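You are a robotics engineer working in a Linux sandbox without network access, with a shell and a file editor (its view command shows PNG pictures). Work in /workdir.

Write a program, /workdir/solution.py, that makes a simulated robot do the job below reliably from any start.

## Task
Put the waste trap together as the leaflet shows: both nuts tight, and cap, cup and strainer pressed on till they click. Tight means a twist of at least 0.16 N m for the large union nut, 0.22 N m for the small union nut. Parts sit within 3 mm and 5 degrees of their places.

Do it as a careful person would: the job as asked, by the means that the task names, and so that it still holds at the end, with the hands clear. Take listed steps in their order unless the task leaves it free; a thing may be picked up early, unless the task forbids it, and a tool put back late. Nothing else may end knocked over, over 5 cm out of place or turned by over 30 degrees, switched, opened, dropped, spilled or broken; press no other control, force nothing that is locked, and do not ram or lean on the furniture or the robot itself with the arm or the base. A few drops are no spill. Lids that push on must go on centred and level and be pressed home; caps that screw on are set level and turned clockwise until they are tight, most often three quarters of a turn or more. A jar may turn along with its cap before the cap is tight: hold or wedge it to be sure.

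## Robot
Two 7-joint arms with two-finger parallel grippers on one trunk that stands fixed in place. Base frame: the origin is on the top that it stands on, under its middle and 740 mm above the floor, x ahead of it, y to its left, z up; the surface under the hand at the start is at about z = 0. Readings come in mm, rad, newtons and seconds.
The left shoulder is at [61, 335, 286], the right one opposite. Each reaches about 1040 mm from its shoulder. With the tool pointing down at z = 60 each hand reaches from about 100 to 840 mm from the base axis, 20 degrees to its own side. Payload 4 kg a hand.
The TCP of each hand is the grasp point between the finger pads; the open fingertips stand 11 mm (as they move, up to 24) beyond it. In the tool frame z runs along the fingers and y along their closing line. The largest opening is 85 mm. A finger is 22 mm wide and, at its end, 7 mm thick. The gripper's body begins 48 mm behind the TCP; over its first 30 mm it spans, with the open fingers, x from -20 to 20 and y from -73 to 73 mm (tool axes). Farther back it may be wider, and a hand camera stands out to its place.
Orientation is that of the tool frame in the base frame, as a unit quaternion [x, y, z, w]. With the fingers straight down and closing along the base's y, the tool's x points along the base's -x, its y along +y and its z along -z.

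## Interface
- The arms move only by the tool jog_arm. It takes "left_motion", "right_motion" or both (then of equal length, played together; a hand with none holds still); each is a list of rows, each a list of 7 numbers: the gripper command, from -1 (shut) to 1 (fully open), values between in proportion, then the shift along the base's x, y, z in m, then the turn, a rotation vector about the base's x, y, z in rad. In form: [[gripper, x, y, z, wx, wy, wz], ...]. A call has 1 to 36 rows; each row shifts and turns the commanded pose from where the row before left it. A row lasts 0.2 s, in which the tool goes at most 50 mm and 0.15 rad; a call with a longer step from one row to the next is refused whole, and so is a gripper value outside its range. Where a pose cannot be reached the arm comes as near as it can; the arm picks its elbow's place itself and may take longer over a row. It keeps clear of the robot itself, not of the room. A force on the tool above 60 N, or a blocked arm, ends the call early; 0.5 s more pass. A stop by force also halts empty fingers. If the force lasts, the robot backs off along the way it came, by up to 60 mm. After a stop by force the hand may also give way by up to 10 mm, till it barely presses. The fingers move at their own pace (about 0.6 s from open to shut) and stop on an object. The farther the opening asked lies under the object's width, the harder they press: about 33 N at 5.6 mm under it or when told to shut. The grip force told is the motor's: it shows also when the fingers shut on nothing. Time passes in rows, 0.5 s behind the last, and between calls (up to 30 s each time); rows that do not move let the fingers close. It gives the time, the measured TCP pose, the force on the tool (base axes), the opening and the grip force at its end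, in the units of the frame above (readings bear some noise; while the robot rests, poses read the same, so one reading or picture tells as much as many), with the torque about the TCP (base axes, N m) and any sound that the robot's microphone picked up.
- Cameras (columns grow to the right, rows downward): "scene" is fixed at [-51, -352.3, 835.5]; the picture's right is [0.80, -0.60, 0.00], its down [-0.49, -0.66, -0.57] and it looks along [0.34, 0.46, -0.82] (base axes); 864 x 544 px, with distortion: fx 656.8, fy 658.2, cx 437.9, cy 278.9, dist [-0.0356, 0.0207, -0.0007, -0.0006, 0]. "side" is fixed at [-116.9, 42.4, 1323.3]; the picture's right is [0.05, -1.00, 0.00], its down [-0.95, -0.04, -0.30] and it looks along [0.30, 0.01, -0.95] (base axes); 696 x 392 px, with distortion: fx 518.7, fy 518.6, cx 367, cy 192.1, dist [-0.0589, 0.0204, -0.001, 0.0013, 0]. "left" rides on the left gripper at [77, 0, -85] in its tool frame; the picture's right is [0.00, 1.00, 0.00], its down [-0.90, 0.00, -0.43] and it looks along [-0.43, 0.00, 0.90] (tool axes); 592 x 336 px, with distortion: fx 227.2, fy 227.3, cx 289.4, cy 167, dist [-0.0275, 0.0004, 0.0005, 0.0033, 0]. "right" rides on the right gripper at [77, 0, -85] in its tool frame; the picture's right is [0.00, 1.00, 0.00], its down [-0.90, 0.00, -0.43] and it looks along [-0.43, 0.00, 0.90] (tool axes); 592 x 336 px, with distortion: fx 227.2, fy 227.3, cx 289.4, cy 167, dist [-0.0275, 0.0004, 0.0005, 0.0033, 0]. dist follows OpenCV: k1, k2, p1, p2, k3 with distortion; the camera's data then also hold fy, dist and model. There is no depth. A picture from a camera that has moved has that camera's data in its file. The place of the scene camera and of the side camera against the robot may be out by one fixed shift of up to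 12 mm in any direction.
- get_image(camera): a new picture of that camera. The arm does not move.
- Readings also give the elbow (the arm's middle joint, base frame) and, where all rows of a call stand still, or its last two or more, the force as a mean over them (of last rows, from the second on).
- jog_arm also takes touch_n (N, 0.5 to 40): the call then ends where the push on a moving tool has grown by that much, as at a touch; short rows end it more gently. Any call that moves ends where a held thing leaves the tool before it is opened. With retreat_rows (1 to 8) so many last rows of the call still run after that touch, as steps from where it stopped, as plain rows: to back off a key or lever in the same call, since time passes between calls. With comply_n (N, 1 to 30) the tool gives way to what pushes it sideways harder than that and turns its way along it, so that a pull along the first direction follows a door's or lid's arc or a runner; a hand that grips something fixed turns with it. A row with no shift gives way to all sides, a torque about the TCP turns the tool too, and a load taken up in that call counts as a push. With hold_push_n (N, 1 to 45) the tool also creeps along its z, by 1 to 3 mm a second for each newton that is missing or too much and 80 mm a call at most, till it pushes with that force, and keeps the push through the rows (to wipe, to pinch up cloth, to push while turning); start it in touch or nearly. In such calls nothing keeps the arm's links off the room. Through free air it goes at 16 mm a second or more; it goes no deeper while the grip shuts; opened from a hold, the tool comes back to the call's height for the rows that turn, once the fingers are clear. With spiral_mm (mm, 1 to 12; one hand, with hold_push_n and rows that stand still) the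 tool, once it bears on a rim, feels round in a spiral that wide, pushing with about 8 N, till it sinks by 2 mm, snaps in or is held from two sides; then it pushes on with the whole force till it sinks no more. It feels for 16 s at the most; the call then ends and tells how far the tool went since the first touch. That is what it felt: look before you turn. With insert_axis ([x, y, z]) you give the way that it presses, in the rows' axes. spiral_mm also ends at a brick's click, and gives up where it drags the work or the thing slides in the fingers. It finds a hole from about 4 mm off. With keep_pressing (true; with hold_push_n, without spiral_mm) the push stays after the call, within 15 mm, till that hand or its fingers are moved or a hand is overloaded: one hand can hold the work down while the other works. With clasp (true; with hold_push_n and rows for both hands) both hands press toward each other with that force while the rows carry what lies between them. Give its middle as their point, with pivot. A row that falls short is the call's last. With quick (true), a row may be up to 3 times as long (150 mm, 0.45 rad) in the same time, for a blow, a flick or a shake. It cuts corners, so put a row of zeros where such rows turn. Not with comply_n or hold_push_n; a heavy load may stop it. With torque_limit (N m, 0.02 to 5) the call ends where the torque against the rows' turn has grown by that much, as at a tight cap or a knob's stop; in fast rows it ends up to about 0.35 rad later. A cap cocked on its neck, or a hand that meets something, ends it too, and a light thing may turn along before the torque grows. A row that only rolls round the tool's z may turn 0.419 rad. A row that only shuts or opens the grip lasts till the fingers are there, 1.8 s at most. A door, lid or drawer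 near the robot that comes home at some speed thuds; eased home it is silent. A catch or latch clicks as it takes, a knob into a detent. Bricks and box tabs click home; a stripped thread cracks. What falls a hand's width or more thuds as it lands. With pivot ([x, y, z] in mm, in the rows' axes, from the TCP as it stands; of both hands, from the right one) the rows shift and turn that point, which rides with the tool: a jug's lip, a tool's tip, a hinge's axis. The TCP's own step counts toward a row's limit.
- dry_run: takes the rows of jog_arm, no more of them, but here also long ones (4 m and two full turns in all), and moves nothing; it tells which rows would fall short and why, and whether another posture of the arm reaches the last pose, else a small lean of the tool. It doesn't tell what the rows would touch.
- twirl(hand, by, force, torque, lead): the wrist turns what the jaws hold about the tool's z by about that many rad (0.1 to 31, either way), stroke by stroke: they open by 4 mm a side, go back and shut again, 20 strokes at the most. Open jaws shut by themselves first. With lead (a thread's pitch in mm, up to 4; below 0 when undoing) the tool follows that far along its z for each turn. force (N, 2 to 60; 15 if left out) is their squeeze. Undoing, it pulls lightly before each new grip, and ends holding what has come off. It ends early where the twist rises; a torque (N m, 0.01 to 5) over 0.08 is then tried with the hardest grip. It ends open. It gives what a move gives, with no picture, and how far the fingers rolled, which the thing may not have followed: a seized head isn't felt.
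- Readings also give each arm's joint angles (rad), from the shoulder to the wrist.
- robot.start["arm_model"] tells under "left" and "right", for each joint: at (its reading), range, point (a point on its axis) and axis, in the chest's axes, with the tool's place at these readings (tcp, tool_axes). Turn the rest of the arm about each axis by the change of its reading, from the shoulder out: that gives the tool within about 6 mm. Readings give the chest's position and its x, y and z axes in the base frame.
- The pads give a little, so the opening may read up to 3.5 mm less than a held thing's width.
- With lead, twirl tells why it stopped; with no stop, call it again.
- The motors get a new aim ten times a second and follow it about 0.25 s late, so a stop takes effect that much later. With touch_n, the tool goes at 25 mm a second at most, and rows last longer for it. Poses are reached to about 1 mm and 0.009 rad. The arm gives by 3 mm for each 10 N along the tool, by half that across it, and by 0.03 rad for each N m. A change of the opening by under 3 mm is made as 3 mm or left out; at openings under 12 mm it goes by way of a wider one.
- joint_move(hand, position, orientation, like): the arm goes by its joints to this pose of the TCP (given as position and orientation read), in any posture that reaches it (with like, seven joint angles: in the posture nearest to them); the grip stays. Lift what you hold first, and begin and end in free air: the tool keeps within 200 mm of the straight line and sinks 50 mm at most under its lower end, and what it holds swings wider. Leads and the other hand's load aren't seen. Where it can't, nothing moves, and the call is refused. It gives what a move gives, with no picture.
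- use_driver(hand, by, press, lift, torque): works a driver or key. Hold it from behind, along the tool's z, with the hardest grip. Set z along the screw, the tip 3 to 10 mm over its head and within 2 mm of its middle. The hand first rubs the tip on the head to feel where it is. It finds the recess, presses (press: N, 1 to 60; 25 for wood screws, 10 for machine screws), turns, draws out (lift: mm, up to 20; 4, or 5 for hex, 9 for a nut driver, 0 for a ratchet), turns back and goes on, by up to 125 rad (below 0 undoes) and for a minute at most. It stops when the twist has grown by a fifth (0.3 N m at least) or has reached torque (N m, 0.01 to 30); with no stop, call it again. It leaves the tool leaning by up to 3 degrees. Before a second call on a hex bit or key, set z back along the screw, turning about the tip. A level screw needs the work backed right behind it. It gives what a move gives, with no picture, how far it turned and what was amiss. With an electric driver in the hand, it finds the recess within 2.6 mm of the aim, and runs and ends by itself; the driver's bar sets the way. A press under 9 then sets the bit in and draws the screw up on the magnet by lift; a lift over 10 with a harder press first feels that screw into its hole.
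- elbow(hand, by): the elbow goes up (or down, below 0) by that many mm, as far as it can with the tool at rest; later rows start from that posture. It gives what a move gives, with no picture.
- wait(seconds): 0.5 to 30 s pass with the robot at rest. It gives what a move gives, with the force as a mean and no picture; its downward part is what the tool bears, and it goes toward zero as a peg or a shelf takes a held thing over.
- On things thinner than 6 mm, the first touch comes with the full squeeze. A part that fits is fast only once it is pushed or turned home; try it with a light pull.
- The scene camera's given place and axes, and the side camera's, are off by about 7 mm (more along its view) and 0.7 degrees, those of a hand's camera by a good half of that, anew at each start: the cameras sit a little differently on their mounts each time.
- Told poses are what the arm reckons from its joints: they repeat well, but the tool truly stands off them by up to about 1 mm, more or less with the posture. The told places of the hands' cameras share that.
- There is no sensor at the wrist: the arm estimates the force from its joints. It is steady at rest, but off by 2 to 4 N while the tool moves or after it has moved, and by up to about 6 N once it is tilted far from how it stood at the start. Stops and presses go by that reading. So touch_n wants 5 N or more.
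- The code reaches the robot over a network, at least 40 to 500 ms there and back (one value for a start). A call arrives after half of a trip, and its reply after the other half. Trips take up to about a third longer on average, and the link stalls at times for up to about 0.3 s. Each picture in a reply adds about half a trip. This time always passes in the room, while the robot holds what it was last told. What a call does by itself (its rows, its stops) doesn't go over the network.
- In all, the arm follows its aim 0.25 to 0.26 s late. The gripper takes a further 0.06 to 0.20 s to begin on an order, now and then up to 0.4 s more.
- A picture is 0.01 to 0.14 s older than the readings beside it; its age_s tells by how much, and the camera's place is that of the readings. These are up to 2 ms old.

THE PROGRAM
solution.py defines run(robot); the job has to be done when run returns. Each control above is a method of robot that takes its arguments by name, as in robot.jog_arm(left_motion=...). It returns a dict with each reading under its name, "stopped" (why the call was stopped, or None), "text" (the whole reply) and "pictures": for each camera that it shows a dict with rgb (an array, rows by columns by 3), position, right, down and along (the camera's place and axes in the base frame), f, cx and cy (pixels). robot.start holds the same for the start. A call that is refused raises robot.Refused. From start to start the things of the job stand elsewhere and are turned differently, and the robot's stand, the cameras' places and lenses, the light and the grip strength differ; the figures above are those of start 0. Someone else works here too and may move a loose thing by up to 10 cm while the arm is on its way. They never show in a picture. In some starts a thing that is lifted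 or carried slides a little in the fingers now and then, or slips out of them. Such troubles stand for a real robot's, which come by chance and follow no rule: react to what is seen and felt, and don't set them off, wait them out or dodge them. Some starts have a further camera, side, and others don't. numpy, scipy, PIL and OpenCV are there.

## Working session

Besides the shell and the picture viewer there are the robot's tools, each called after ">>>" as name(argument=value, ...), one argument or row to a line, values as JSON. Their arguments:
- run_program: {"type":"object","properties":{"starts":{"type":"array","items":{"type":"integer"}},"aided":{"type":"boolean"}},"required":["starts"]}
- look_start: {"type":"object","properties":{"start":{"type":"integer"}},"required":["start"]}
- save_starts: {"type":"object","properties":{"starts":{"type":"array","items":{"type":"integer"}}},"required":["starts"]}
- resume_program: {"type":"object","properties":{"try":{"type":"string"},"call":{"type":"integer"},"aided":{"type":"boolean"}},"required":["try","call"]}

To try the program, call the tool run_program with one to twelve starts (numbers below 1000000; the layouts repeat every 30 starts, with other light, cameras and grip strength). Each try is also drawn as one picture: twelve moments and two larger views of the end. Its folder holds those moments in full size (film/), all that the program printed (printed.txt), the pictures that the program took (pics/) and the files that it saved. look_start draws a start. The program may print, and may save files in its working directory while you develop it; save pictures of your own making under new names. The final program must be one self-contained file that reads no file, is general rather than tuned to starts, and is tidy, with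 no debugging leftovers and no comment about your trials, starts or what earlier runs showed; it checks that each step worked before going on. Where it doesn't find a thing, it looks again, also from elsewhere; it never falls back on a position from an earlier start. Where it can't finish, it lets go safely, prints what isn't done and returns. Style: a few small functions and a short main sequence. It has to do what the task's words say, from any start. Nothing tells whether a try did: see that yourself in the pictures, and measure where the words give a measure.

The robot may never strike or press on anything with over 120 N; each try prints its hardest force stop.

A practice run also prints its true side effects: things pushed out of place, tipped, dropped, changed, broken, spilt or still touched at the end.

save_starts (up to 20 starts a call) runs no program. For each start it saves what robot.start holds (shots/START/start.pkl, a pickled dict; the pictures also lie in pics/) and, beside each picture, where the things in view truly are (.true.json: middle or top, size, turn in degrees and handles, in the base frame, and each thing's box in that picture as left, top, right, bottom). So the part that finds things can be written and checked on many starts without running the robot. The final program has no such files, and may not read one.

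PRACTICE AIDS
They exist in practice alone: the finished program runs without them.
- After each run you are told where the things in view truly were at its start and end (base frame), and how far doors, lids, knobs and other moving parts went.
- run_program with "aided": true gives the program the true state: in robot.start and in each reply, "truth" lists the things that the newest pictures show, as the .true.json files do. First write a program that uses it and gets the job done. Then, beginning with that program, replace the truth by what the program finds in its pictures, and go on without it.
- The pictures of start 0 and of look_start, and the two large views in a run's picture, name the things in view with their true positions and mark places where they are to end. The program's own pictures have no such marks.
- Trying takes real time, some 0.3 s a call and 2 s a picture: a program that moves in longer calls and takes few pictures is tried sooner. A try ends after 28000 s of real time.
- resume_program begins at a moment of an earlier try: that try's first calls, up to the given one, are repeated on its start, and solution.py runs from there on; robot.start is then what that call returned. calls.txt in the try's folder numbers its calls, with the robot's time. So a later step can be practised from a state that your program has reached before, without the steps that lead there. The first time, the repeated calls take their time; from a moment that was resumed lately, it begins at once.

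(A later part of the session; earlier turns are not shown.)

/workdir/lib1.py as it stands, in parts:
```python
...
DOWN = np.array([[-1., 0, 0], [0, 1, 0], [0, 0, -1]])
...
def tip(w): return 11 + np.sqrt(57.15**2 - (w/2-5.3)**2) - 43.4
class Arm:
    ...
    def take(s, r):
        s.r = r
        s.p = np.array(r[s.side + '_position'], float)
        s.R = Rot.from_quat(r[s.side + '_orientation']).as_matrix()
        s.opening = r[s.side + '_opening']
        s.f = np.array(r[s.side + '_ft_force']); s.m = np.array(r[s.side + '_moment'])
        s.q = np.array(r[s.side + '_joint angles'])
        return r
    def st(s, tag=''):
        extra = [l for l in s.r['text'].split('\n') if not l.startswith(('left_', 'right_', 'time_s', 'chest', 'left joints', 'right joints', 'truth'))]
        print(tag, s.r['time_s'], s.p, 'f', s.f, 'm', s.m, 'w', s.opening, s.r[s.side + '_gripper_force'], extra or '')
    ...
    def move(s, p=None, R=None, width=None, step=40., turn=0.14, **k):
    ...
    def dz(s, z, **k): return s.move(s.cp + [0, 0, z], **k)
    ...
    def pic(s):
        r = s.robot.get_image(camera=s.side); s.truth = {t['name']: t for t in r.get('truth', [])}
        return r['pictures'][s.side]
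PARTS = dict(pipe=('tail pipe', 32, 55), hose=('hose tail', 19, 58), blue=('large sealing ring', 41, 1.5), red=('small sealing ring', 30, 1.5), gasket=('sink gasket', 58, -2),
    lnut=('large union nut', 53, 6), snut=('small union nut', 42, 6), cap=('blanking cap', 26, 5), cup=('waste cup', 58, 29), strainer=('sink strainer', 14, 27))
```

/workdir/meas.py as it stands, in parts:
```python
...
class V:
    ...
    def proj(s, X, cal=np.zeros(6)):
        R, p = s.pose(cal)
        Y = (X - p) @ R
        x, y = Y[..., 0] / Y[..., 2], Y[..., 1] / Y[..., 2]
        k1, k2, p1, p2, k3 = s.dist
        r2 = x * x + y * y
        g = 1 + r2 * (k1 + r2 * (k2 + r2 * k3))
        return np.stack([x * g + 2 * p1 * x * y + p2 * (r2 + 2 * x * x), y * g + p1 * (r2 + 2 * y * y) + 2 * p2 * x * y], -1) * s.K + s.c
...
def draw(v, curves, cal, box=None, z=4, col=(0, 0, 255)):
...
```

View /workdir/v/a.png

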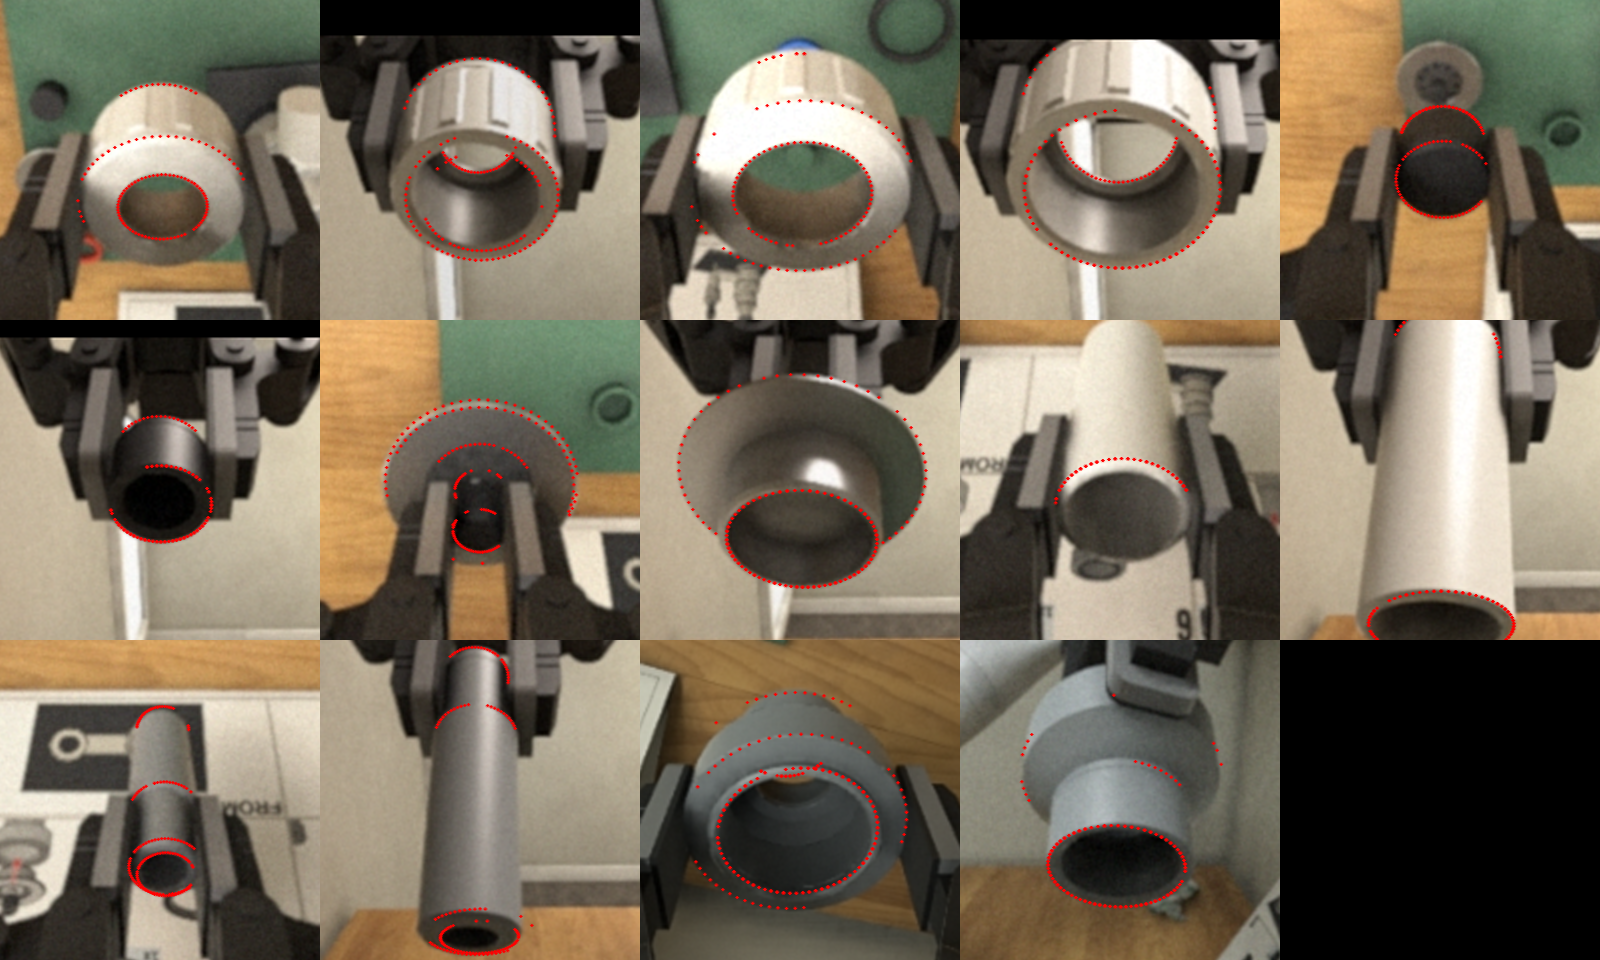

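```bash
cd /workdir; cat > solution.py <<'EOF'
import sys, os
sys.path.insert(0,'/workdir')
from lib1 import *
BIG=np.array([281.1,-0.9,113]); SM=np.array([272.4,98.7,113])
def run(robot):
    L=Arm(robot,'left'); R=Arm(robot,'right')
    T={t['name']:t for t in robot.start['truth']}
    out=[]
    def tr(A,n):
        p=A.pic(); out.append((n,p,A.p.copy(),A.R.copy(),A.opening)); pickle.dump(out,open('out.pkl','wb'))
        t=A.truth.get(PARTS[n][0]); print('   truth',n,t and (t['centre'],t['tilt'],t['yaw']),A.truth['bottle trap']['centre'])
    def pick(A,n,sq=None,h=None):
        full,w,h0=PARTS[n]; h=h0 if h is None else h; t=T[full]; c=np.array(t['centre']); z=t['foot_top_z'][0]+h+tip(w)
        A.move([A.cp[0],A.cp[1],260]); A.move([c[0],c[1],260],DOWN,width=min(85,w+16)); A.move([c[0],c[1],z])
        A.move(width=0 if sq is None else w-sq); A.move(); A.st(n+' shut'); A.dz(20,step=10); A.move([c[0],c[1],260]); A.st(n+' up')
        return h+tip(w)
    L.move([380,330,330])
    A=R
    for n,S,off in (('pipe',BIG,[1.5,0,0]),('hose',SM,[0,-1.5,0])):
        d=pick(A,n); A.move(S+off+[0,0,d+40]); A.move(S+off+[0,0,d+4]); A.st('above')
        for i in range(22):
            A.dz(-2); print(round(A.p[2]-d-113,1),A.p[:2],A.f,end=' | ')
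            if A.f[2]>12: break
        print(); tr(A,n); A.move(width=PARTS[n][1]+12); A.dz(60); tr(A,n)
    for n,S,sq in (('blue',BIG,3.5),('red',SM,3.5)):
        d=pick(A,n,sq); A.move(S+[0,0,d+100]); tr(A,n)
        A.move(S+[0,0,d+66]); 
        for i in range(40):
            A.dz(-2); print(round(A.p[2]-d-113,1),A.f[2],A.opening,end=' | ')
            if A.f[2]>12 or A.p[2]-d-113<2: break
        print(); tr(A,n); A.move(width=PARTS[n][1]+8); tr(A,n); A.dz(80); tr(A,n)
EOF
```

```text
(no output)
```

>>> run_program(
  starts=[30],
  aided=true,
)

```text
start 30: the program ran to its end; ended at 171 s after 158 calls; force stops 0; side effects: none; picture: runs/008_start30/film.png
truly, at the start (base frame, mm): bottle trap middle [276.0, 46.0, 61.0], turned 95.0 degrees; tail pipe middle [408.0, 142.0, 51.0], turned 115.0 degrees; hose tail middle [438.0, 7.0, 39.0], turned -130.0 degrees; large sealing ring middle [290.0, 240.0, 13.0], turned -90.0 degrees; small sealing ring middle [402.0, -148.0, 13.0], turned -175.0 degrees; sink gasket middle [255.0, 315.0, 19.0], turned -90.0 degrees; large union nut middle [215.0, 240.0, 22.0], turned -90.0 degrees; small union nut middle [167.0, -90.0, 22.0], turned -18.0 degrees; blanking cap middle [251.0, -172.0, 17.0], turned 20.0 degrees; waste cup middle [401.0, 358.0, 32.0], turned 136.0 degrees; sink strainer middle [318.0, -174.0, 27.0], turned -174.0 degrees; waste trap leaflet middle [565.0, 80.0, 133.0], turned -90.0 degrees; green work board middle [295.0, 80.0, 12.0], turned -90.0 degrees
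truly, at the end (base frame, mm): bottle trap middle [276.0, 46.0, 61.0], turned 95.0 degrees; tail pipe middle [281.0, 0.0, 131.0], turned 115.0 degrees; hose tail middle [272.0, 100.0, 127.0], turned -130.0 degrees; large sealing ring middle [290.0, 240.0, 13.0], turned -90.0 degrees; small sealing ring middle [402.0, -148.0, 13.0], turned -172.0 degrees; sink gasket middle [255.0, 315.0, 19.0], turned -90.0 degrees; large union nut middle [215.0, 240.0, 22.0], turned -90.0 degrees; small union nut middle [167.0, -90.0, 22.0], turned -18.0 degrees; blanking cap middle [251.0, -172.0, 17.0], turned 20.0 degrees; waste cup middle [401.0, 358.0, 32.0], turned 136.0 degrees; sink strainer middle [318.0, -174.0, 27.0], turned -174.0 degrees; green work board middle [295.0, 80.0, 12.0], turned -90.0 degrees; waste trap leaflet middle [565.0, 80.0, 133.0], turned -90.0 degrees
4.9  0.6] | -15.8 [271.9  99. ] [-0.7  5.6  0.6] | -17.2 [271.7  98.9] [-0.5  5.8  0.3] | -19.7 [271.9  99. ] [-0.7  4.9  0.1] | -21.1 [271.9  99. ] [-0.9  5.  -0.1] | -23.4 [271.7  99. ] [-0.5  5.5 -0.5] | -25.3 [271.7  99.1] [-0.7  5.1 -0.6] | -25.4 [271.6  99.2] [-1.   4.1  3.3] | -25.4 [271.6  99.3] [-1.3  3.1  7.2] | -25.4 [271.6  99.4] [-1.5  2.1 11.4] | -25.5 [271.4  99.3] [-1.2  1.9 14.6] | 
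   truth hose ([272.0, 100.0, 127.0], 1, -130.0) [276.0, 46.0, 61.0]
   truth hose ([272.0, 100.0, 127.0], 0, -130.0) [276.0, 46.0, 61.0]
blue shut 80.4 [289.6 240.2  31.6] f [ 0.   0.2 -0.5] m [ 0.04 -0.04  0.05] w 38.0 0.2 
blue up 83.5 [289.8 240.5 259.3] f [ 0.8  0.3 -1.4] m [-0.08  0.09 -0.04] w 37.6 0.0 
   truth blue ([290.0, 240.0, 13.0], 0, -90.0) [276.0, 46.0, 61.0]
62.7 -1.0 37.6 | 60.7 -0.7 37.6 | 58.5 -0.3 37.6 | 56.6 -0.6 37.6 | 54.9 -1.2 37.6 | 53.1 -1.3 37.6 | 50.6 -0.9 37.6 | 48.8 -0.3 37.6 | 46.6 0.2 37.6 | 45.2 -0.2 37.6 | 42.6 -0.2 37.6 | 40.7 -0.4 37.6 | 38.4 0.1 37.6 | 36.6 -0.1 37.6 | 35.2 0.4 37.6 | 32.9 -0.7 37.6 | 30.7 -0.7 37.6 | 28.6 -0.6 37.6 | 26.8 -0.3 37.6 | 24.5 0.1 37.6 | 22.5 0.3 37.6 | 20.8 -0.2 37.6 | 19.3 -0.3 37.6 | 17.2 -0.6 37.6 | 15.0 -0.9 37.6 | 12.6 -0.8 37.6 | 10.7 -1.0 37.6 | 8.7 -0.9 37.6 | 6.5 -0.7 37.6 | 4.3 -0.3 37.6 | 2.7 0.0 37.6 | 1.3 0.2 37.6 | 
   truth blue ([290.0, 240.0, 13.0], 0, -90.0) [276.0, 46.0, 61.0]
   truth blue ([290.0, 240.0, 13.0], 0, -90.0) [276.0, 46.0, 61.0]
   truth blue ([290.0, 240.0, 13.0], 0, -90.0) [276.0, 46.0, 61.0]
red shut 129.1 [ 401.5 -147.5   32.5] f [-1.7 -0.3 -0.3] m [ 0.12 -0.32  0.06] w 27.2 1.0 
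red up 132.4 [ 400.7 -147.5  258.7] f [-0.8  0.1 -1. ] m [ 0.02 -0.24  0.02] w 26.8 0.1 
   truth red ([402.0, -148.0, 13.0], 0, -172.0) [276.0, 46.0, 61.0]
62.7 -1.2 26.8 | 60.7 -1.1 26.8 | 58.3 -1.6 26.8 | 56.0 -1.8 26.8 | 54.3 -1.6 26.8 | 52.2 -1.2 26.8 | 50.3 -0.5 26.8 | 48.1 -0.1 26.8 | 46.2 -0.3 26.8 | 44.0 0.0 26.8 | 42.2 0.0 26.8 | 40.0 0.1 26.8 | 38.0 0.4 26.8 | 36.8 0.6 26.8 | 34.5 -0.1 26.8 | 32.0 -0.2 26.8 | 29.8 -1.6 26.8 | 28.2 -1.5 26.8 | 26.0 -1.1 26.8 | 24.0 -0.9 26.8 | 21.9 -0.7 26.8 | 20.6 -0.4 26.8 | 18.4 -0.3 26.8 | 16.0 0.4 26.8 | 14.4 -0.5 26.8 | 12.1 0.0 26.8 | 10.7 0.0 26.8 | 8.6 -0.3 26.8 | 6.4 -0.5 26.8 | 4.3 -0.2 26.8 | 2.5 0.0 26.8 | -0.0 -0.1 26.8 | 
   truth red ([402.0, -148.0, 13.0], 0, -172.0) [276.0, 46.0, 61.0]
   truth red ([402.0, -148.0, 13.0], 0, -172.0) [276.0, 46.0, 61.0]
   truth red ([402.0, -148.0, 13.0], 0, -172.0) [276.0, 46.0, 61.0]
```

```bash
cd /workdir; head -9 runs/008_start30/printed.txt | cut -c1-900; grep -n "" runs/008_start30/calls.txt | sed -n '52,64p'
```

```text
pipe shut 11.4 [407.4 141.6  86.7] f [ 0.1  1.  -0.8] m [-0.13 -0.01  0.03] w 32.0 41.8 
pipe up 14.1 [406.5 141.8 260.2] f [ 0.2 -1.6 -1.8] m [ 0.21 -0.1   0.09] w 32.0 41.7 
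above 17.6 [282.2  -0.6 195.9] f [-0.6  0.9 -1.2] m [-0.03 -0.19 -0.11] w 32.0 42.1 
1.6 [282.1  -0.4] [ 0.   0.1 -0.6] | -0.3 [282.2  -1.8] [-0.8  0.8 -1.2] | -2.1 [281.9  -0.7] [-0.8  1.7  0.9] | -2.8 [281.6  -0.3] [-2.3  2.2  2.5] | -3.5 [281.3   0.4] [-2.3  2.2  4.4] | -7.5 [281.2   0. ] [-2.3  3.8  0.4] | -9.4 [281.3   0.2] [-2.5  4.  -0.1] | -11.6 [281.4   0.1] [-1.8  3.5 -0.2] | -14.0 [281.3   0.2] [-2.   3.4  0. ] | -16.1 [281.4   0.3] [-1.7  3.2 -0.1] | -17.6 [281.5   0.3] [-2.   3.  -0.3] | -19.4 [281.5   0.2] [-2.7  2.3  0.1] | -21.6 [281.6   0.3] [-2.5  2.3  0.1] | -23.4 [281.5   0.1] [-2.5  2.9 -0.2] | -25.6 [281.3   0. ] [-1.7  3.6 -0.2] | -25.6 [281.4   0.3] [-3.1  1.8  5.7] | -25.7 [281.4   0.4] [-3.7  0.6 10.4] | -25.6 [281.4   0.5] [-4.2 -0.4 15. ] | 
   truth pipe ([282.0, 1.0, 131.0], 0, 115.0) [276.0, 46.0, 61.0]
   truth pipe ([281.0, 1.0, 131.0], 0, 115.0) [276.0, 46.0, 61.0]
hose shut 46.1 [437.4   7.1  82.2] f [-0.4  0.9  0. ] m [-0.19 -0.27  0.18] w 18.0 42.3 
hose up 49.0 [437.    6.8 259.5] f [-0.3 -0.3 -0.3] m [ 0.13 -0.24  0.08] w 18.0 41.6 
above 51.6 [271.3  96.8 199. ] f [-0.6  0.9 -2.5] m [-0.15 -0.18 -0.01] w 18.0 41.5 
52:52 62.2 s jog_arm
53:53 63.1 s jog_arm
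54:54 64.1 s jog_arm
55:55 65.2 s jog_arm
56:56 66.2 s jog_arm
57:57 67.1 s jog_arm
58:58 68.1 s jog_arm
59:59 69.1 s jog_arm
60:60 70.0 s jog_arm
61:61 70.3 s get_image
62:62 72.0 s jog_arm
63:63 73.1 s jog_arm
64:64 73.4 s get_image
```

```bash
cd /workdir; cat >> lib1.py <<'EOF'
BIG=np.array([281.1,-0.2,113]); SM=np.array([272.2,99.4,113])
OUT=[]
def tr(A,*ns):
    p=A.pic(); OUT.append((ns,p,A.p.copy(),A.R.copy(),A.opening)); pickle.dump(OUT,open('out.pkl','wb'))
    for n in ns:
        t=A.truth.get(PARTS[n][0] if n in PARTS else 'bottle trap'); print('   truth',n,t and (t['centre'],t['size'],t['tilt'],t['yaw']))
T0={t['name']:t for t in __import__('json').load(open('/workdir/shots/0/pics/000_scene.true.json'))['things']}
def pick(A,n,sq=None,h=None,w=None,R=DOWN):
    full,w0,h0=PARTS[n]; h=h0 if h is None else h; w=w0 if w is None else w; t=T0[full]; c=np.array(t['centre']); z=t['foot_top_z'][0]+h+tip(w-(sq or 0))
    A.move([A.cp[0],A.cp[1],270]); A.move([c[0],c[1],270],R,width=min(85,w+16)); A.move([c[0],c[1],z])
    A.move(width=0 if sq is None else w-sq); A.move(); A.st(n+' shut'); A.dz(20,step=10); A.move([c[0],c[1],270]); A.st(n+' up')
    return h+tip(w-(sq or 0))
EOF
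cat > solution.py <<'EOF'
import sys, os
sys.path.insert(0,'/workdir')
from lib1 import *
def run(robot):
    A=Arm(robot,'right')
    for n in ('blue','red','gasket'):
        full,w,h=PARTS[n]; t=T0[full]; c=np.array(t['centre']); z=t['foot_top_z'][0]+h+tip(w-6)
        A.move([A.cp[0],A.cp[1],270]); A.move([c[0],c[1],270],DOWN,width=min(85,w+16)); A.move([c[0],c[1],z])
        for sq in (2,4,5,6,8,11):
            A.move(width=w+6); A.move(width=w-sq); a=(A.opening,A.r['right_gripper_force']); A.take(robot.wait(seconds=1)); b=(A.opening,A.r['right_gripper_force'])
            A.dz(8,step=4); print(n,sq,a,b,(A.opening,A.r['right_gripper_force']),end=''); tr(A,n); A.move([c[0],c[1],z],step=4)
        A.move(width=w+10)
EOF
```

```text
(no output)
```

>>> resume_program(
  try="008_start30",
  call=64,
  aided=true,
)

```text
start 30: the program ran to its end; ended at 235 s after 126 calls; force stops 0; side effects: none; picture: runs/009_start30/film.png
truly, at the start (base frame, mm): bottle trap middle [276.0, 46.0, 61.0], turned 95.0 degrees; tail pipe middle [408.0, 142.0, 51.0], turned 115.0 degrees; hose tail middle [438.0, 7.0, 39.0], turned -130.0 degrees; large sealing ring middle [290.0, 240.0, 13.0], turned -90.0 degrees; small sealing ring middle [402.0, -148.0, 13.0], turned -175.0 degrees; sink gasket middle [255.0, 315.0, 19.0], turned -90.0 degrees; large union nut middle [215.0, 240.0, 22.0], turned -90.0 degrees; small union nut middle [167.0, -90.0, 22.0], turned -18.0 degrees; blanking cap middle [251.0, -172.0, 17.0], turned 20.0 degrees; waste cup middle [401.0, 358.0, 32.0], turned 136.0 degrees; sink strainer middle [318.0, -174.0, 27.0], turned -174.0 degrees; waste trap leaflet middle [565.0, 80.0, 133.0], turned -90.0 degrees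; green work board middle [295.0, 80.0, 12.0], turned -90.0 degrees
truly, at the end (base frame, mm): bottle trap middle [276.0, 46.0, 61.0], turned 95.0 degrees; tail pipe middle [281.0, 0.0, 131.0], turned 115.0 degrees; hose tail middle [272.0, 100.0, 127.0], turned -130.0 degrees; large sealing ring middle [290.0, 239.0, 13.0], turned -90.0 degrees; small sealing ring middle [403.0, -148.0, 13.0], turned -168.0 degrees; sink gasket middle [255.0, 315.0, 19.0], turned -90.0 degrees; large union nut middle [215.0, 240.0, 22.0], turned -90.0 degrees; small union nut middle [167.0, -90.0, 22.0], turned -18.0 degrees; blanking cap middle [251.0, -172.0, 17.0], turned 20.0 degrees; waste cup middle [401.0, 358.0, 32.0], turned 136.0 degrees; sink strainer middle [318.0, -174.0, 27.0], turned -174.0 degrees; green work board middle [295.0, 80.0, 12.0], turned -90.0 degrees; waste trap leaflet middle [565.0, 80.0, 133.0], turned -90.0 degrees
blue 2 (39.2, 0.8) (38.8, 0.8) (38.8, 0.1)   truth blue ([289.0, 241.0, 13.0], [41.0, 41.0, 9.0], 0, -90.0)
blue 4 (37.6, 0.9) (37.2, 0.7) (36.8, 0.1)   truth blue ([290.0, 240.0, 13.0], [41.0, 41.0, 9.0], 0, -90.0)
blue 5 (36.0, 0.1) (36.0, 0.5) (36.0, 0.0)   truth blue ([290.0, 240.0, 13.0], [41.0, 41.0, 9.0], 0, -90.0)
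blue 6 (35.2, 0.1) (35.2, 0.4) (35.2, 0.0)   truth blue ([290.0, 239.0, 13.0], [41.0, 41.0, 9.0], 0, -90.0)
blue 8 (33.2, 0.1) (33.2, 0.1) (33.2, 0.0)   truth blue ([290.0, 239.0, 13.0], [41.0, 41.0, 9.0], 0, -90.0)
blue 11 (30.4, 0.2) (30.4, 0.5) (30.4, 0.1)   truth blue ([290.0, 239.0, 13.0], [41.0, 41.0, 9.0], 0, -90.0)
red 2 (28.0, 1.6) (28.4, 1.5) (28.0, 1.2)   truth red ([403.0, -148.0, 13.0], [30.0, 30.0, 9.0], 0, -172.0)
red 4 (26.4, 0.1) (26.8, 1.0) (26.8, 0.7)   truth red ([403.0, -148.0, 13.0], [30.0, 30.0, 9.0], 0, -169.0)
red 5 (25.2, 0.1) (25.2, 0.2) (25.2, 0.0)   truth red ([403.0, -148.0, 13.0], [30.0, 30.0, 9.0], 0, -169.0)
red 6 (24.0, 0.3) (24.0, 0.1) (24.0, 0.0)   truth red ([403.0, -148.0, 13.0], [30.0, 30.0, 9.0], 0, -169.0)
red 8 (22.0, 0.1) (22.0, 0.0) (22.0, 0.0)   truth red ([403.0, -148.0, 13.0], [30.0, 30.0, 9.0], 0, -169.0)
red 11 (19.2, 0.2) (19.2, 0.4) (19.2, 0.0)   truth red ([403.0, -148.0, 13.0], [30.0, 30.0, 9.0], 0, -168.0)
gasket 2 (56.0, 0.1) (56.0, 0.0) (56.0, 0.1)   truth gasket ([255.0, 315.0, 19.0], [58.0, 58.0, 5.0], 0, -90.0)
gasket 4 (54.0, 0.1) (54.0, 0.1) (54.0, 0.1)   truth gasket ([255.0, 315.0, 19.0], [58.0, 58.0, 5.0], 0, -90.0)
gasket 5 (53.2, 0.1) (53.2, 0.1) (53.2, 0.1)   truth gasket ([255.0, 315.0, 19.0], [58.0, 58.0, 5.0], 0, -90.0)
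gasket 6 (52.0, 0.1) (52.0, 0.0) (52.0, 0.1)   truth gasket ([255.0, 315.0, 19.0], [58.0, 58.0, 5.0], 0, -90.0)
gasket 8 (50.0, 0.3) (50.0, 0.1) (50.0, 0.2)   truth gasket ([255.0, 315.0, 19.0], [58.0, 58.0, 5.0], 0, -90.0)
gasket 11 (47.2, 0.0) (47.2, 0.1) (47.2, 0.0)   truth gasket ([255.0, 315.0, 19.0], [58.0, 58.0, 5.0], 0, -90.0)
```

```bash
cd /workdir; cat > show.py <<'EOF'
import sys
from meas import *
o=pickle.load(open(f'runs/{sys.argv[1]}/out.pkl','rb')); idx=eval(sys.argv[2]); cols=int(sys.argv[3]) if len(sys.argv)>3 else 6
ims=[]
for i in idx:
    n,pic,P,R,w=o[i]; v=V(pic); u=v.proj(P+R@[0,0,25])
    im=draw(v,[],np.zeros(6),(int(u[0]-80),int(u[1]-75),160,150),z=2); cv2.putText(im,f'{i} w{w}',(5,15),0,0.5,(0,255,255)); ims.append(im)
while len(ims)%cols: ims.append(ims[0]*0)
cv2.imwrite('v/a.png',np.vstack([np.hstack(ims[i:i+cols]) for i in range(0,len(ims),cols)]))
EOF
python3 show.py 009_start30 "[0,2,5,6,8,11,12,14,17]" 3
```

```text
(no output)
```

View /workdir/v/a.png

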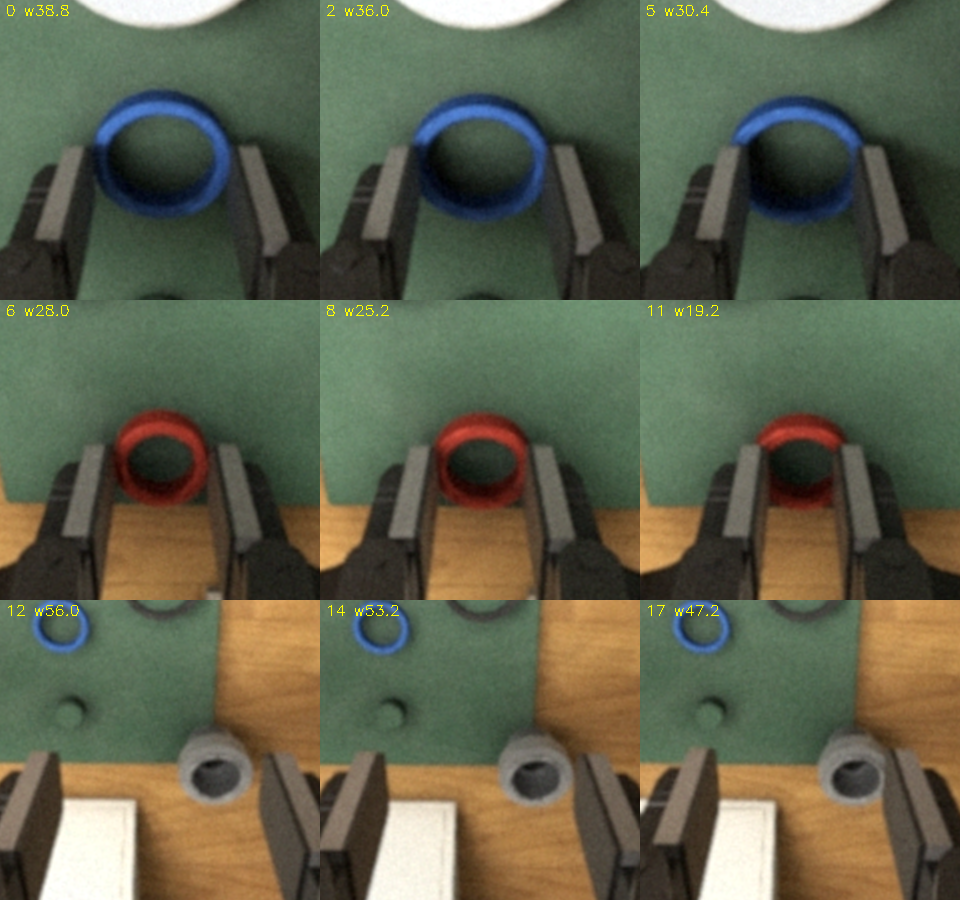

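```bash
cd /workdir; cat > solution.py <<'EOF'
import sys, os
sys.path.insert(0,'/workdir')
from lib1 import *
def run(robot):
    A=Arm(robot,'right')
    for n in ('red','blue'):
        full,w,h=PARTS[n]; t=T0[full]; c=np.array(t['centre']); z=t['foot_top_z'][0]+0.5+tip(w-6)
        A.move([A.cp[0],A.cp[1],270]); A.move([c[0],c[1],270],DOWN,width=min(85,w+16)); A.move([c[0],c[1],z])
        for sq in (2,5,8,11,14,17):
            A.move(width=w-sq); A.st(n+str(sq)); tr(A)
        for sq in (11,8,5,2):
            A.move(width=w-sq); A.st(n+str(sq)); 
        tr(A)
        A.move(width=w-5)
        for i in range(4):
            A.dz(2); A.st('up'); tr(A,n)
        A.move(width=w+10)
EOF
```

```text
(no output)
```

>>> resume_program(
  try="008_start30",
  call=64,
  aided=true,
)

```text
start 30: the program ran to its end; ended at 135 s after 60 calls; force stops 0; side effects: none; picture: runs/010_start30/film.png
truly, at the start (base frame, mm): bottle trap middle [276.0, 46.0, 61.0], turned 95.0 degrees; tail pipe middle [408.0, 142.0, 51.0], turned 115.0 degrees; hose tail middle [438.0, 7.0, 39.0], turned -130.0 degrees; large sealing ring middle [290.0, 240.0, 13.0], turned -90.0 degrees; small sealing ring middle [402.0, -148.0, 13.0], turned -175.0 degrees; sink gasket middle [255.0, 315.0, 19.0], turned -90.0 degrees; large union nut middle [215.0, 240.0, 22.0], turned -90.0 degrees; small union nut middle [167.0, -90.0, 22.0], turned -18.0 degrees; blanking cap middle [251.0, -172.0, 17.0], turned 20.0 degrees; waste cup middle [401.0, 358.0, 32.0], turned 136.0 degrees; sink strainer middle [318.0, -174.0, 27.0], turned -174.0 degrees; waste trap leaflet middle [565.0, 80.0, 133.0], turned -90.0 degrees; green work board middle [295.0, 80.0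, 12.0], turned -90.0 degrees
truly, at the end (base frame, mm): bottle trap middle [276.0, 46.0, 61.0], turned 95.0 degrees; tail pipe middle [281.0, 0.0, 131.0], turned 115.0 degrees; hose tail middle [272.0, 100.0, 127.0], turned -130.0 degrees; large sealing ring middle [290.0, 240.0, 13.0], turned -90.0 degrees; small sealing ring middle [403.0, -148.0, 13.0], turned -169.0 degrees; sink gasket middle [255.0, 315.0, 19.0], turned -90.0 degrees; large union nut middle [215.0, 240.0, 22.0], turned -90.0 degrees; small union nut middle [167.0, -90.0, 22.0], turned -18.0 degrees; blanking cap middle [251.0, -172.0, 17.0], turned 20.0 degrees; waste cup middle [401.0, 358.0, 32.0], turned 136.0 degrees; sink strainer middle [318.0, -174.0, 27.0], turned -174.0 degrees; green work board middle [295.0, 80.0, 12.0], turned -90.0 degrees; waste trap leaflet middle [565.0, 80.0, 133.0], turned -90.0 degrees
m [ 0.26 -0.24 -0.13] w 17.6 6.5 
red17 88.0 [ 401.9 -147.5   32.9] f [ 0.2 -0.7 -1.4] m [ 0.32 -0.07  0.05] w 16.0 12.5 
red11 89.8 [ 401.8 -147.5   32.5] f [-0.2 -0.3 -1.4] m [ 0.17 -0.14 -0.07] w 18.4 5.3 
red8 91.3 [ 401.8 -147.4   32.5] f [-0.3 -0.2 -2.1] m [ 0.17 -0.15 -0.07] w 22.8 1.7 
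red5 92.7 [ 401.8 -147.5   32.5] f [-0.3 -0.2 -2. ] m [ 0.18 -0.13 -0.07] w 26.0 0.7 
red2 94.1 [ 401.8 -147.4   32.4] f [-0.2 -0.3 -1.9] m [ 0.18 -0.12 -0.07] w 29.2 1.1 
up 96.6 [ 401.9 -147.4   34.6] f [-0.3 -0.9 -1.8] m [ 0.12 -0.22  0.07] w 25.2 1.0 
   truth red ([403.0, -148.0, 13.0], [30.0, 30.0, 9.0], 0, -169.0)
up 98.2 [ 401.7 -147.5   36.8] f [-0.3 -0.8 -2.2] m [ 0.07 -0.03 -0.03] w 25.2 1.7 
   truth red ([403.0, -148.0, 13.0], [30.0, 30.0, 9.0], 0, -169.0)
up 99.5 [ 401.8 -147.4   38.8] f [-1.1 -0.6 -1.1] m [ 0.12 -0.22  0.06] w 24.8 0.5 
   truth red ([403.0, -148.0, 13.0], [30.0, 30.0, 9.0], 0, -169.0)
up 100.9 [ 401.8 -147.3   40.7] f [-0.9  0.1 -0.9] m [ 0.12 -0.14  0.07] w 24.4 0.1 
   truth red ([403.0, -148.0, 13.0], [30.0, 30.0, 9.0], 0, -169.0)
blue2 111.9 [289.8 240.7  31.9] f [ 0.   0.4 -0.8] m [-0.11 -0.22  0.13] w 39.6 0.7 
blue5 113.4 [289.9 240.7  32. ] f [ 0.   0.3 -0.9] m [-0.09 -0.18  0.12] w 36.0 1.3 
blue8 115.3 [289.8 240.6  31.9] f [-0.2  0.2 -0.6] m [-0.06 -0.17  0.08] w 33.2 0.3 
blue11 116.9 [289.8 240.6  31.9] f [-0.2  0.2 -1. ] m [-0.01 -0.3   0.1 ] w 30.4 1.1 
blue14 118.4 [289.6 240.9  32. ] f [-0.5  0.3 -1.1] m [ 0.16 -0.02  0.08] w 27.2 1.9 
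blue17 120.8 [289.8 240.9  32.4] f [-0.1 -0.4  0.9] m [0.17 0.02 0.02] w 24.4 3.7 
blue11 122.3 [289.9 240.9  31.3] f [ 0.7 -0.1 -1.3] m [0.09 0.06 0.15] w 30.4 1.4 
blue8 123.8 [289.9 240.9  31.3] f [ 0.9 -0.2 -0.8] m [0.09 0.07 0.14] w 33.6 0.5 
blue5 125.3 [289.9 240.9  31.4] f [ 0.8  0.  -1.2] m [0.08 0.08 0.15] w 37.2 1.1 
blue2 126.7 [289.9 240.9  31.4] f [ 0.9  0.  -1.3] m [0.08 0.09 0.15] w 40.0 1.0 
up 129.3 [289.8 240.8  33.4] f [ 0.5  0.  -1.3] m [0.15 0.08 0.07] w 36.4 1.3 
   truth blue ([290.0, 241.0, 13.0], [41.0, 41.0, 9.0], 0, -90.0)
up 130.7 [289.7 240.8  35.1] f [ 0.6  0.1 -0.4] m [ 0.1  -0.11  0.11] w 36.0 1.0 
   truth blue ([290.0, 240.0, 13.0], [41.0, 41.0, 9.0], 0, -90.0)
up 132.0 [289.6 240.6  37.5] f [ 0.2 -0.5  0.3] m [ 0.07 -0.07 -0.17] w 36.0 0.5 
   truth blue ([290.0, 240.0, 13.0], [41.0, 41.0, 9.0], 1, -90.0)
up 133.4 [289.7 240.6  39. ] f [ 0.3 -0.6  0.5] m [ 0.27 -0.06 -0.14] w 35.6 0.3 
   truth blue ([290.0, 240.0, 13.0], [41.0, 41.0, 9.0], 0, -90.0)
```

```bash
cd /workdir; head -12 runs/010_start30/printed.txt; python3 show.py 010_start30 "[0,1,2,3,5,10,11,12,13,14,16,21]" 6
```

```text
red2 80.2 [ 401.5 -147.9   31.9] f [-0.1 -0.4 -2.1] m [ 0.01 -0.19  0.01] w 28.0 1.2 
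red5 81.7 [ 401.5 -147.9   32. ] f [-0.1 -0.3 -1.8] m [ 0.02 -0.13  0.03] w 24.8 1.1 
red8 83.2 [ 401.3 -147.8   32.3] f [-0.4  0.  -1.1] m [ 0.15 -0.15  0.02] w 22.0 2.6 
red11 84.9 [ 401.9 -147.5   32.6] f [-0.2  0.1 -1.8] m [ 0.18 -0.15 -0.13] w 20.0 4.1 
red14 86.5 [ 401.9 -147.6   32.7] f [-0.2 -0.8 -1.8] m [ 0.26 -0.24 -0.13] w 17.6 6.5 
red17 88.0 [ 401.9 -147.5   32.9] f [ 0.2 -0.7 -1.4] m [ 0.32 -0.07  0.05] w 16.0 12.5 
red11 89.8 [ 401.8 -147.5   32.5] f [-0.2 -0.3 -1.4] m [ 0.17 -0.14 -0.07] w 18.4 5.3 
red8 91.3 [ 401.8 -147.4   32.5] f [-0.3 -0.2 -2.1] m [ 0.17 -0.15 -0.07] w 22.8 1.7 
red5 92.7 [ 401.8 -147.5   32.5] f [-0.3 -0.2 -2. ] m [ 0.18 -0.13 -0.07] w 26.0 0.7 
red2 94.1 [ 401.8 -147.4   32.4] f [-0.2 -0.3 -1.9] m [ 0.18 -0.12 -0.07] w 29.2 1.1 
up 96.6 [ 401.9 -147.4   34.6] f [-0.3 -0.9 -1.8] m [ 0.12 -0.22  0.07] w 25.2 1.0 
   truth red ([403.0, -148.0, 13.0], [30.0, 30.0, 9.0], 0, -169.0)
```

View /workdir/v/a.png

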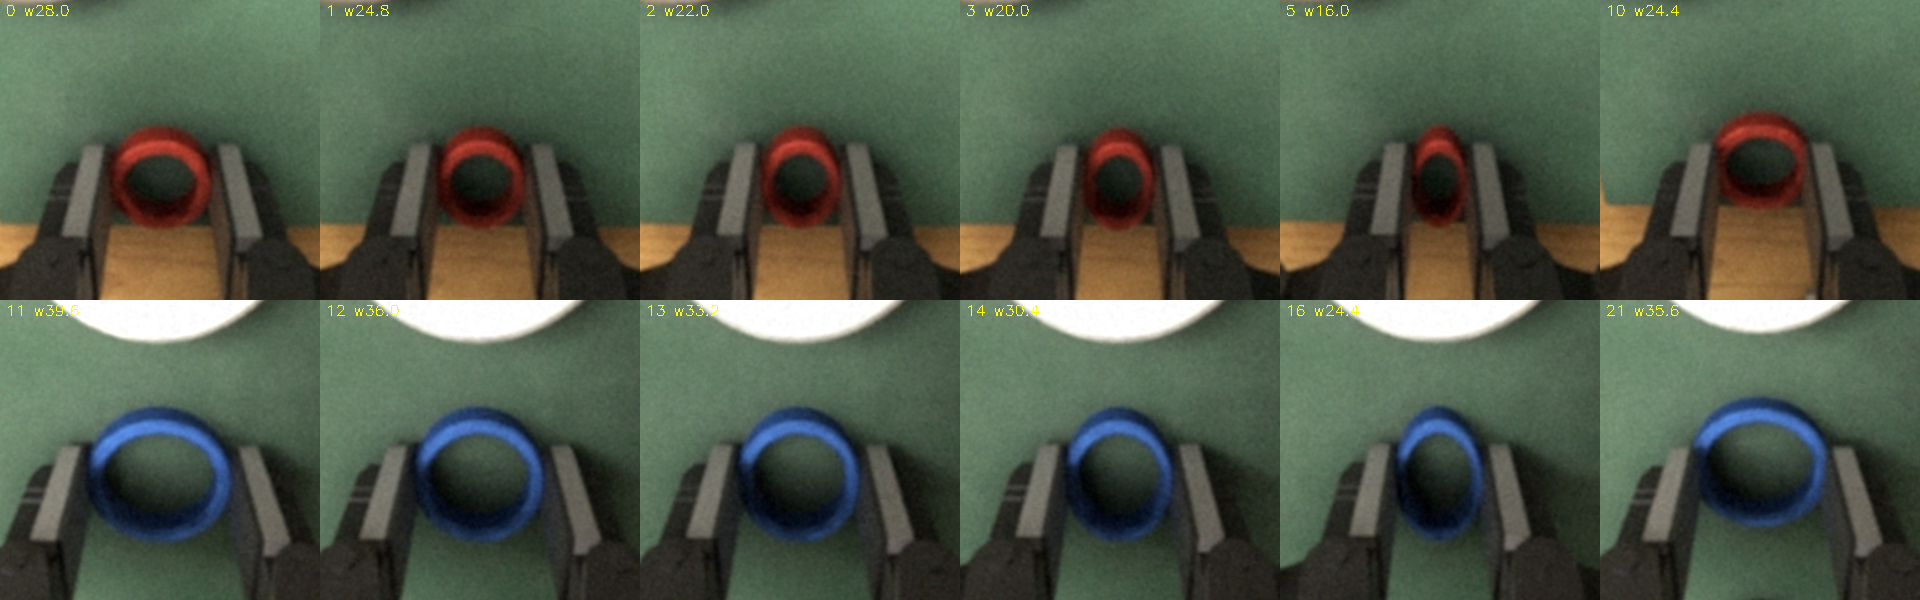

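```bash
cd /workdir; cat > solution.py <<'EOF'
import sys, os
sys.path.insert(0,'/workdir')
from lib1 import *
def run(robot):
    A=Arm(robot,'right')
    for n,S,sq,top in (('red',SM,14,166),('blue',BIG,20,173)):
        d=pick(A,n,sq,h=5); tr(A,n); A.move(S+[0,0,d+100]); tr(A,n)
        A.move([S[0],S[1],top+d+4]); tr(A,n)
        for i in range(14):
            A.dz(-1.5); print(round(A.p[2]-d-top,1),A.f,A.opening,end=' | ')
            if A.f[2]>6: break
        print(); tr(A,n); A.dz(1.5); A.move(width=PARTS[n][1]+6); A.st('open'); tr(A,n); A.dz(30); tr(A,n)
EOF
```

```text
(no output)
```

>>> resume_program(
  try="008_start30",
  call=64,
  aided=true,
)

```text
start 30: the program ran to its end; ended at 133 s after 55 calls; force stops 0; side effects: none; picture: runs/011_start30/film.png
truly, at the start (base frame, mm): bottle trap middle [276.0, 46.0, 61.0], turned 95.0 degrees; tail pipe middle [408.0, 142.0, 51.0], turned 115.0 degrees; hose tail middle [438.0, 7.0, 39.0], turned -130.0 degrees; large sealing ring middle [290.0, 240.0, 13.0], turned -90.0 degrees; small sealing ring middle [402.0, -148.0, 13.0], turned -175.0 degrees; sink gasket middle [255.0, 315.0, 19.0], turned -90.0 degrees; large union nut middle [215.0, 240.0, 22.0], turned -90.0 degrees; small union nut middle [167.0, -90.0, 22.0], turned -18.0 degrees; blanking cap middle [251.0, -172.0, 17.0], turned 20.0 degrees; waste cup middle [401.0, 358.0, 32.0], turned 136.0 degrees; sink strainer middle [318.0, -174.0, 27.0], turned -174.0 degrees; waste trap leaflet middle [565.0, 80.0, 133.0], turned -90.0 degrees; green work board middle [295.0, 80.0, 12.0], turned -90.0 degrees
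truly, at the end (base frame, mm): bottle trap middle [276.0, 46.0, 61.0], turned 95.0 degrees; tail pipe middle [281.0, 0.0, 131.0], turned 115.0 degrees; hose tail middle [272.0, 100.0, 127.0], turned -130.0 degrees; large sealing ring middle [290.0, 239.0, 13.0], turned -90.0 degrees; small sealing ring middle [402.0, -147.0, 13.0], turned -172.0 degrees; sink gasket middle [255.0, 315.0, 19.0], turned -90.0 degrees; large union nut middle [215.0, 240.0, 22.0], turned -90.0 degrees; small union nut middle [167.0, -90.0, 22.0], turned -18.0 degrees; blanking cap middle [251.0, -172.0, 17.0], turned 20.0 degrees; waste cup middle [401.0, 358.0, 32.0], turned 136.0 degrees; sink strainer middle [318.0, -174.0, 27.0], turned -174.0 degrees; green work board middle [295.0, 80.0, 12.0], turned -90.0 degrees; waste trap leaflet middle [565.0, 80.0, 133.0], turned -90.0 degrees
red shut 81.5 [ 401.4 -147.5   40.9] f [-0.6 -0.4  7.1] m [ 0.09  0.17 -0.15] w 16.0 1.1 
red up 84.7 [ 401.3 -148.6  270.1] f [-0.2 -0.2 -1.9] m [ 0.02 -0.18  0.02] w 15.6 0.0 
   truth red ([402.0, -147.0, 13.0], [30.0, 30.0, 9.0], 0, -172.0)
   truth red ([402.0, -147.0, 13.0], [30.0, 30.0, 9.0], 0, -172.0)
   truth red ([402.0, -147.0, 13.0], [30.0, 30.0, 9.0], 0, -172.0)
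2.8 [ 1.  -0.6 -0.4] 15.6 | 0.8 [ 1.4 -0.3 -0.7] 15.6 | -0.5 [ 2.1 -0.3 -0.9] 15.6 | -1.3 [ 1.9 -0.7 -1.1] 15.6 | -3.4 [ 1.3 -0.3 -0.7] 15.6 | -4.7 [ 1.1 -0.3 -0.3] 15.6 | -6.2 [ 0.9 -0.8  1.5] 15.6 | -6.3 [ 0.8 -0.5  4.1] 15.6 | -6.2 [ 0.4 -0.4  5.6] 15.6 | -6.4 [0.1 0.  8.8] 16.0 | 
   truth red ([402.0, -147.0, 13.0], [30.0, 30.0, 9.0], 0, -172.0)
open 101.9 [272.2  99.1 189.7] f [-0.3 -0.7  0. ] m [ 0.06 -0.05  0.03] w 35.6 0.0 
   truth red ([402.0, -147.0, 13.0], [30.0, 30.0, 9.0], 0, -172.0)
   truth red ([402.0, -147.0, 13.0], [30.0, 30.0, 9.0], 0, -172.0)
blue shut 110.7 [290.5 240.1  40.8] f [ 0.5 -0.7  3.5] m [ 0.3  -0.06  0.04] w 20.4 0.0 
blue up 114.6 [290.7 239.8 269.6] f [-1.2  2.1 -0.8] m [-0.23 -0.16 -0.05] w 20.8 0.1 
   truth blue ([290.0, 239.0, 13.0], [41.0, 41.0, 9.0], 0, -90.0)
   truth blue ([290.0, 239.0, 13.0], [41.0, 41.0, 9.0], 0, -90.0)
   truth blue ([290.0, 239.0, 13.0], [41.0, 41.0, 9.0], 0, -90.0)
3.2 [ 0.2  1.1 -0.5] 20.8 | 1.8 [ 0.4  0.8 -0.6] 20.8 | 0.3 [ 0.4  0.7 -0.5] 20.8 | -1.9 [-0.3  0.8  0.3] 20.8 | -2.9 [-0.4  0.5 -0.3] 20.8 | -4.3 [-0.2  0.  -0.4] 20.8 | -5.6 [-0.6  0.3 -0.4] 20.8 | -5.8 [-1.1 -0.6  4. ] 20.8 | -5.8 [-0.2 -0.5  6.1] 20.8 | 
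   truth blue ([290.0, 239.0, 13.0], [41.0, 41.0, 9.0], 0, -90.0)
open 131.2 [281.9  -0.4 196.7] f [-0.6  0.3 -0.7] m [ 0.06 -0.12  0.16] w 46.8 0.1 
   truth blue ([290.0, 239.0, 13.0], [41.0, 41.0, 9.0], 0, -90.0)
   truth blue ([290.0, 239.0, 13.0], [41.0, 41.0, 9.0], 0, -90.0)
```

```bash
cd /workdir; python3 show.py 011_start30 "range(12)" 6
```

```text
(no output)
```

View /workdir/v/a.png

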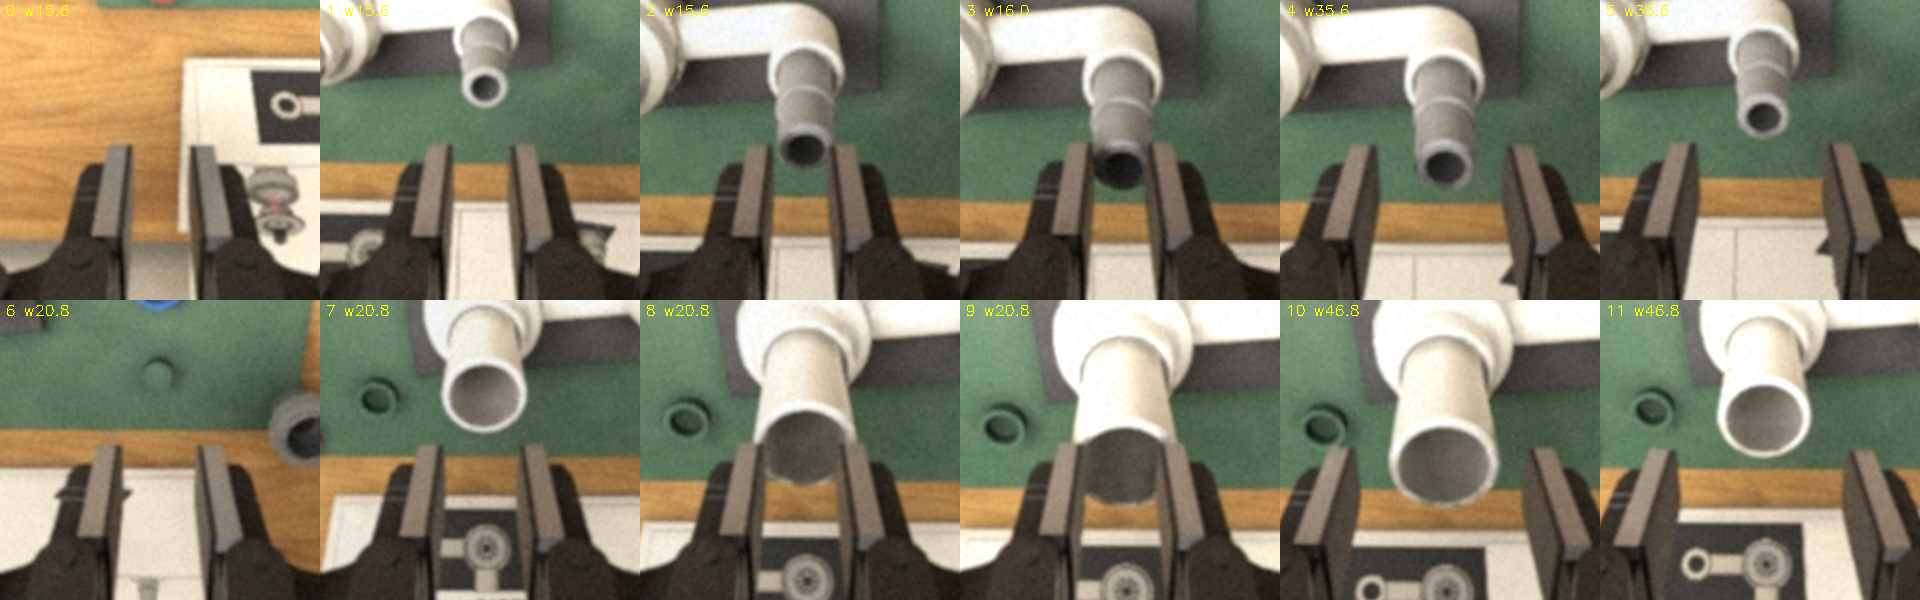

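```bash
cd /workdir; cat > solution.py <<'EOF'
import sys, os
sys.path.insert(0,'/workdir')
from lib1 import *
def run(robot):
    A=Arm(robot,'right')
    for n,S,top,w1 in (('red',SM,166,14.4),('blue',BIG,173,19)):
        d=pick(A,n,None,h=3); tr(A,n); A.move(S+[0,0,d+100]); tr(A,n)
        A.move([S[0],S[1],top+d+4]); tr(A,n)
        for i in range(14):
            A.dz(-1.5); print(round(A.p[2]-d-top,1),round(A.p[2]-tip(w1)-top,1),A.f,A.opening,end=' | ')
            if A.f[2]>6: break
        print(); tr(A,n); A.dz(1.5); A.move(width=PARTS[n][1]+6); A.st('open'); tr(A,n); A.dz(30); tr(A,n)
EOF
```

```text
(no output)
```

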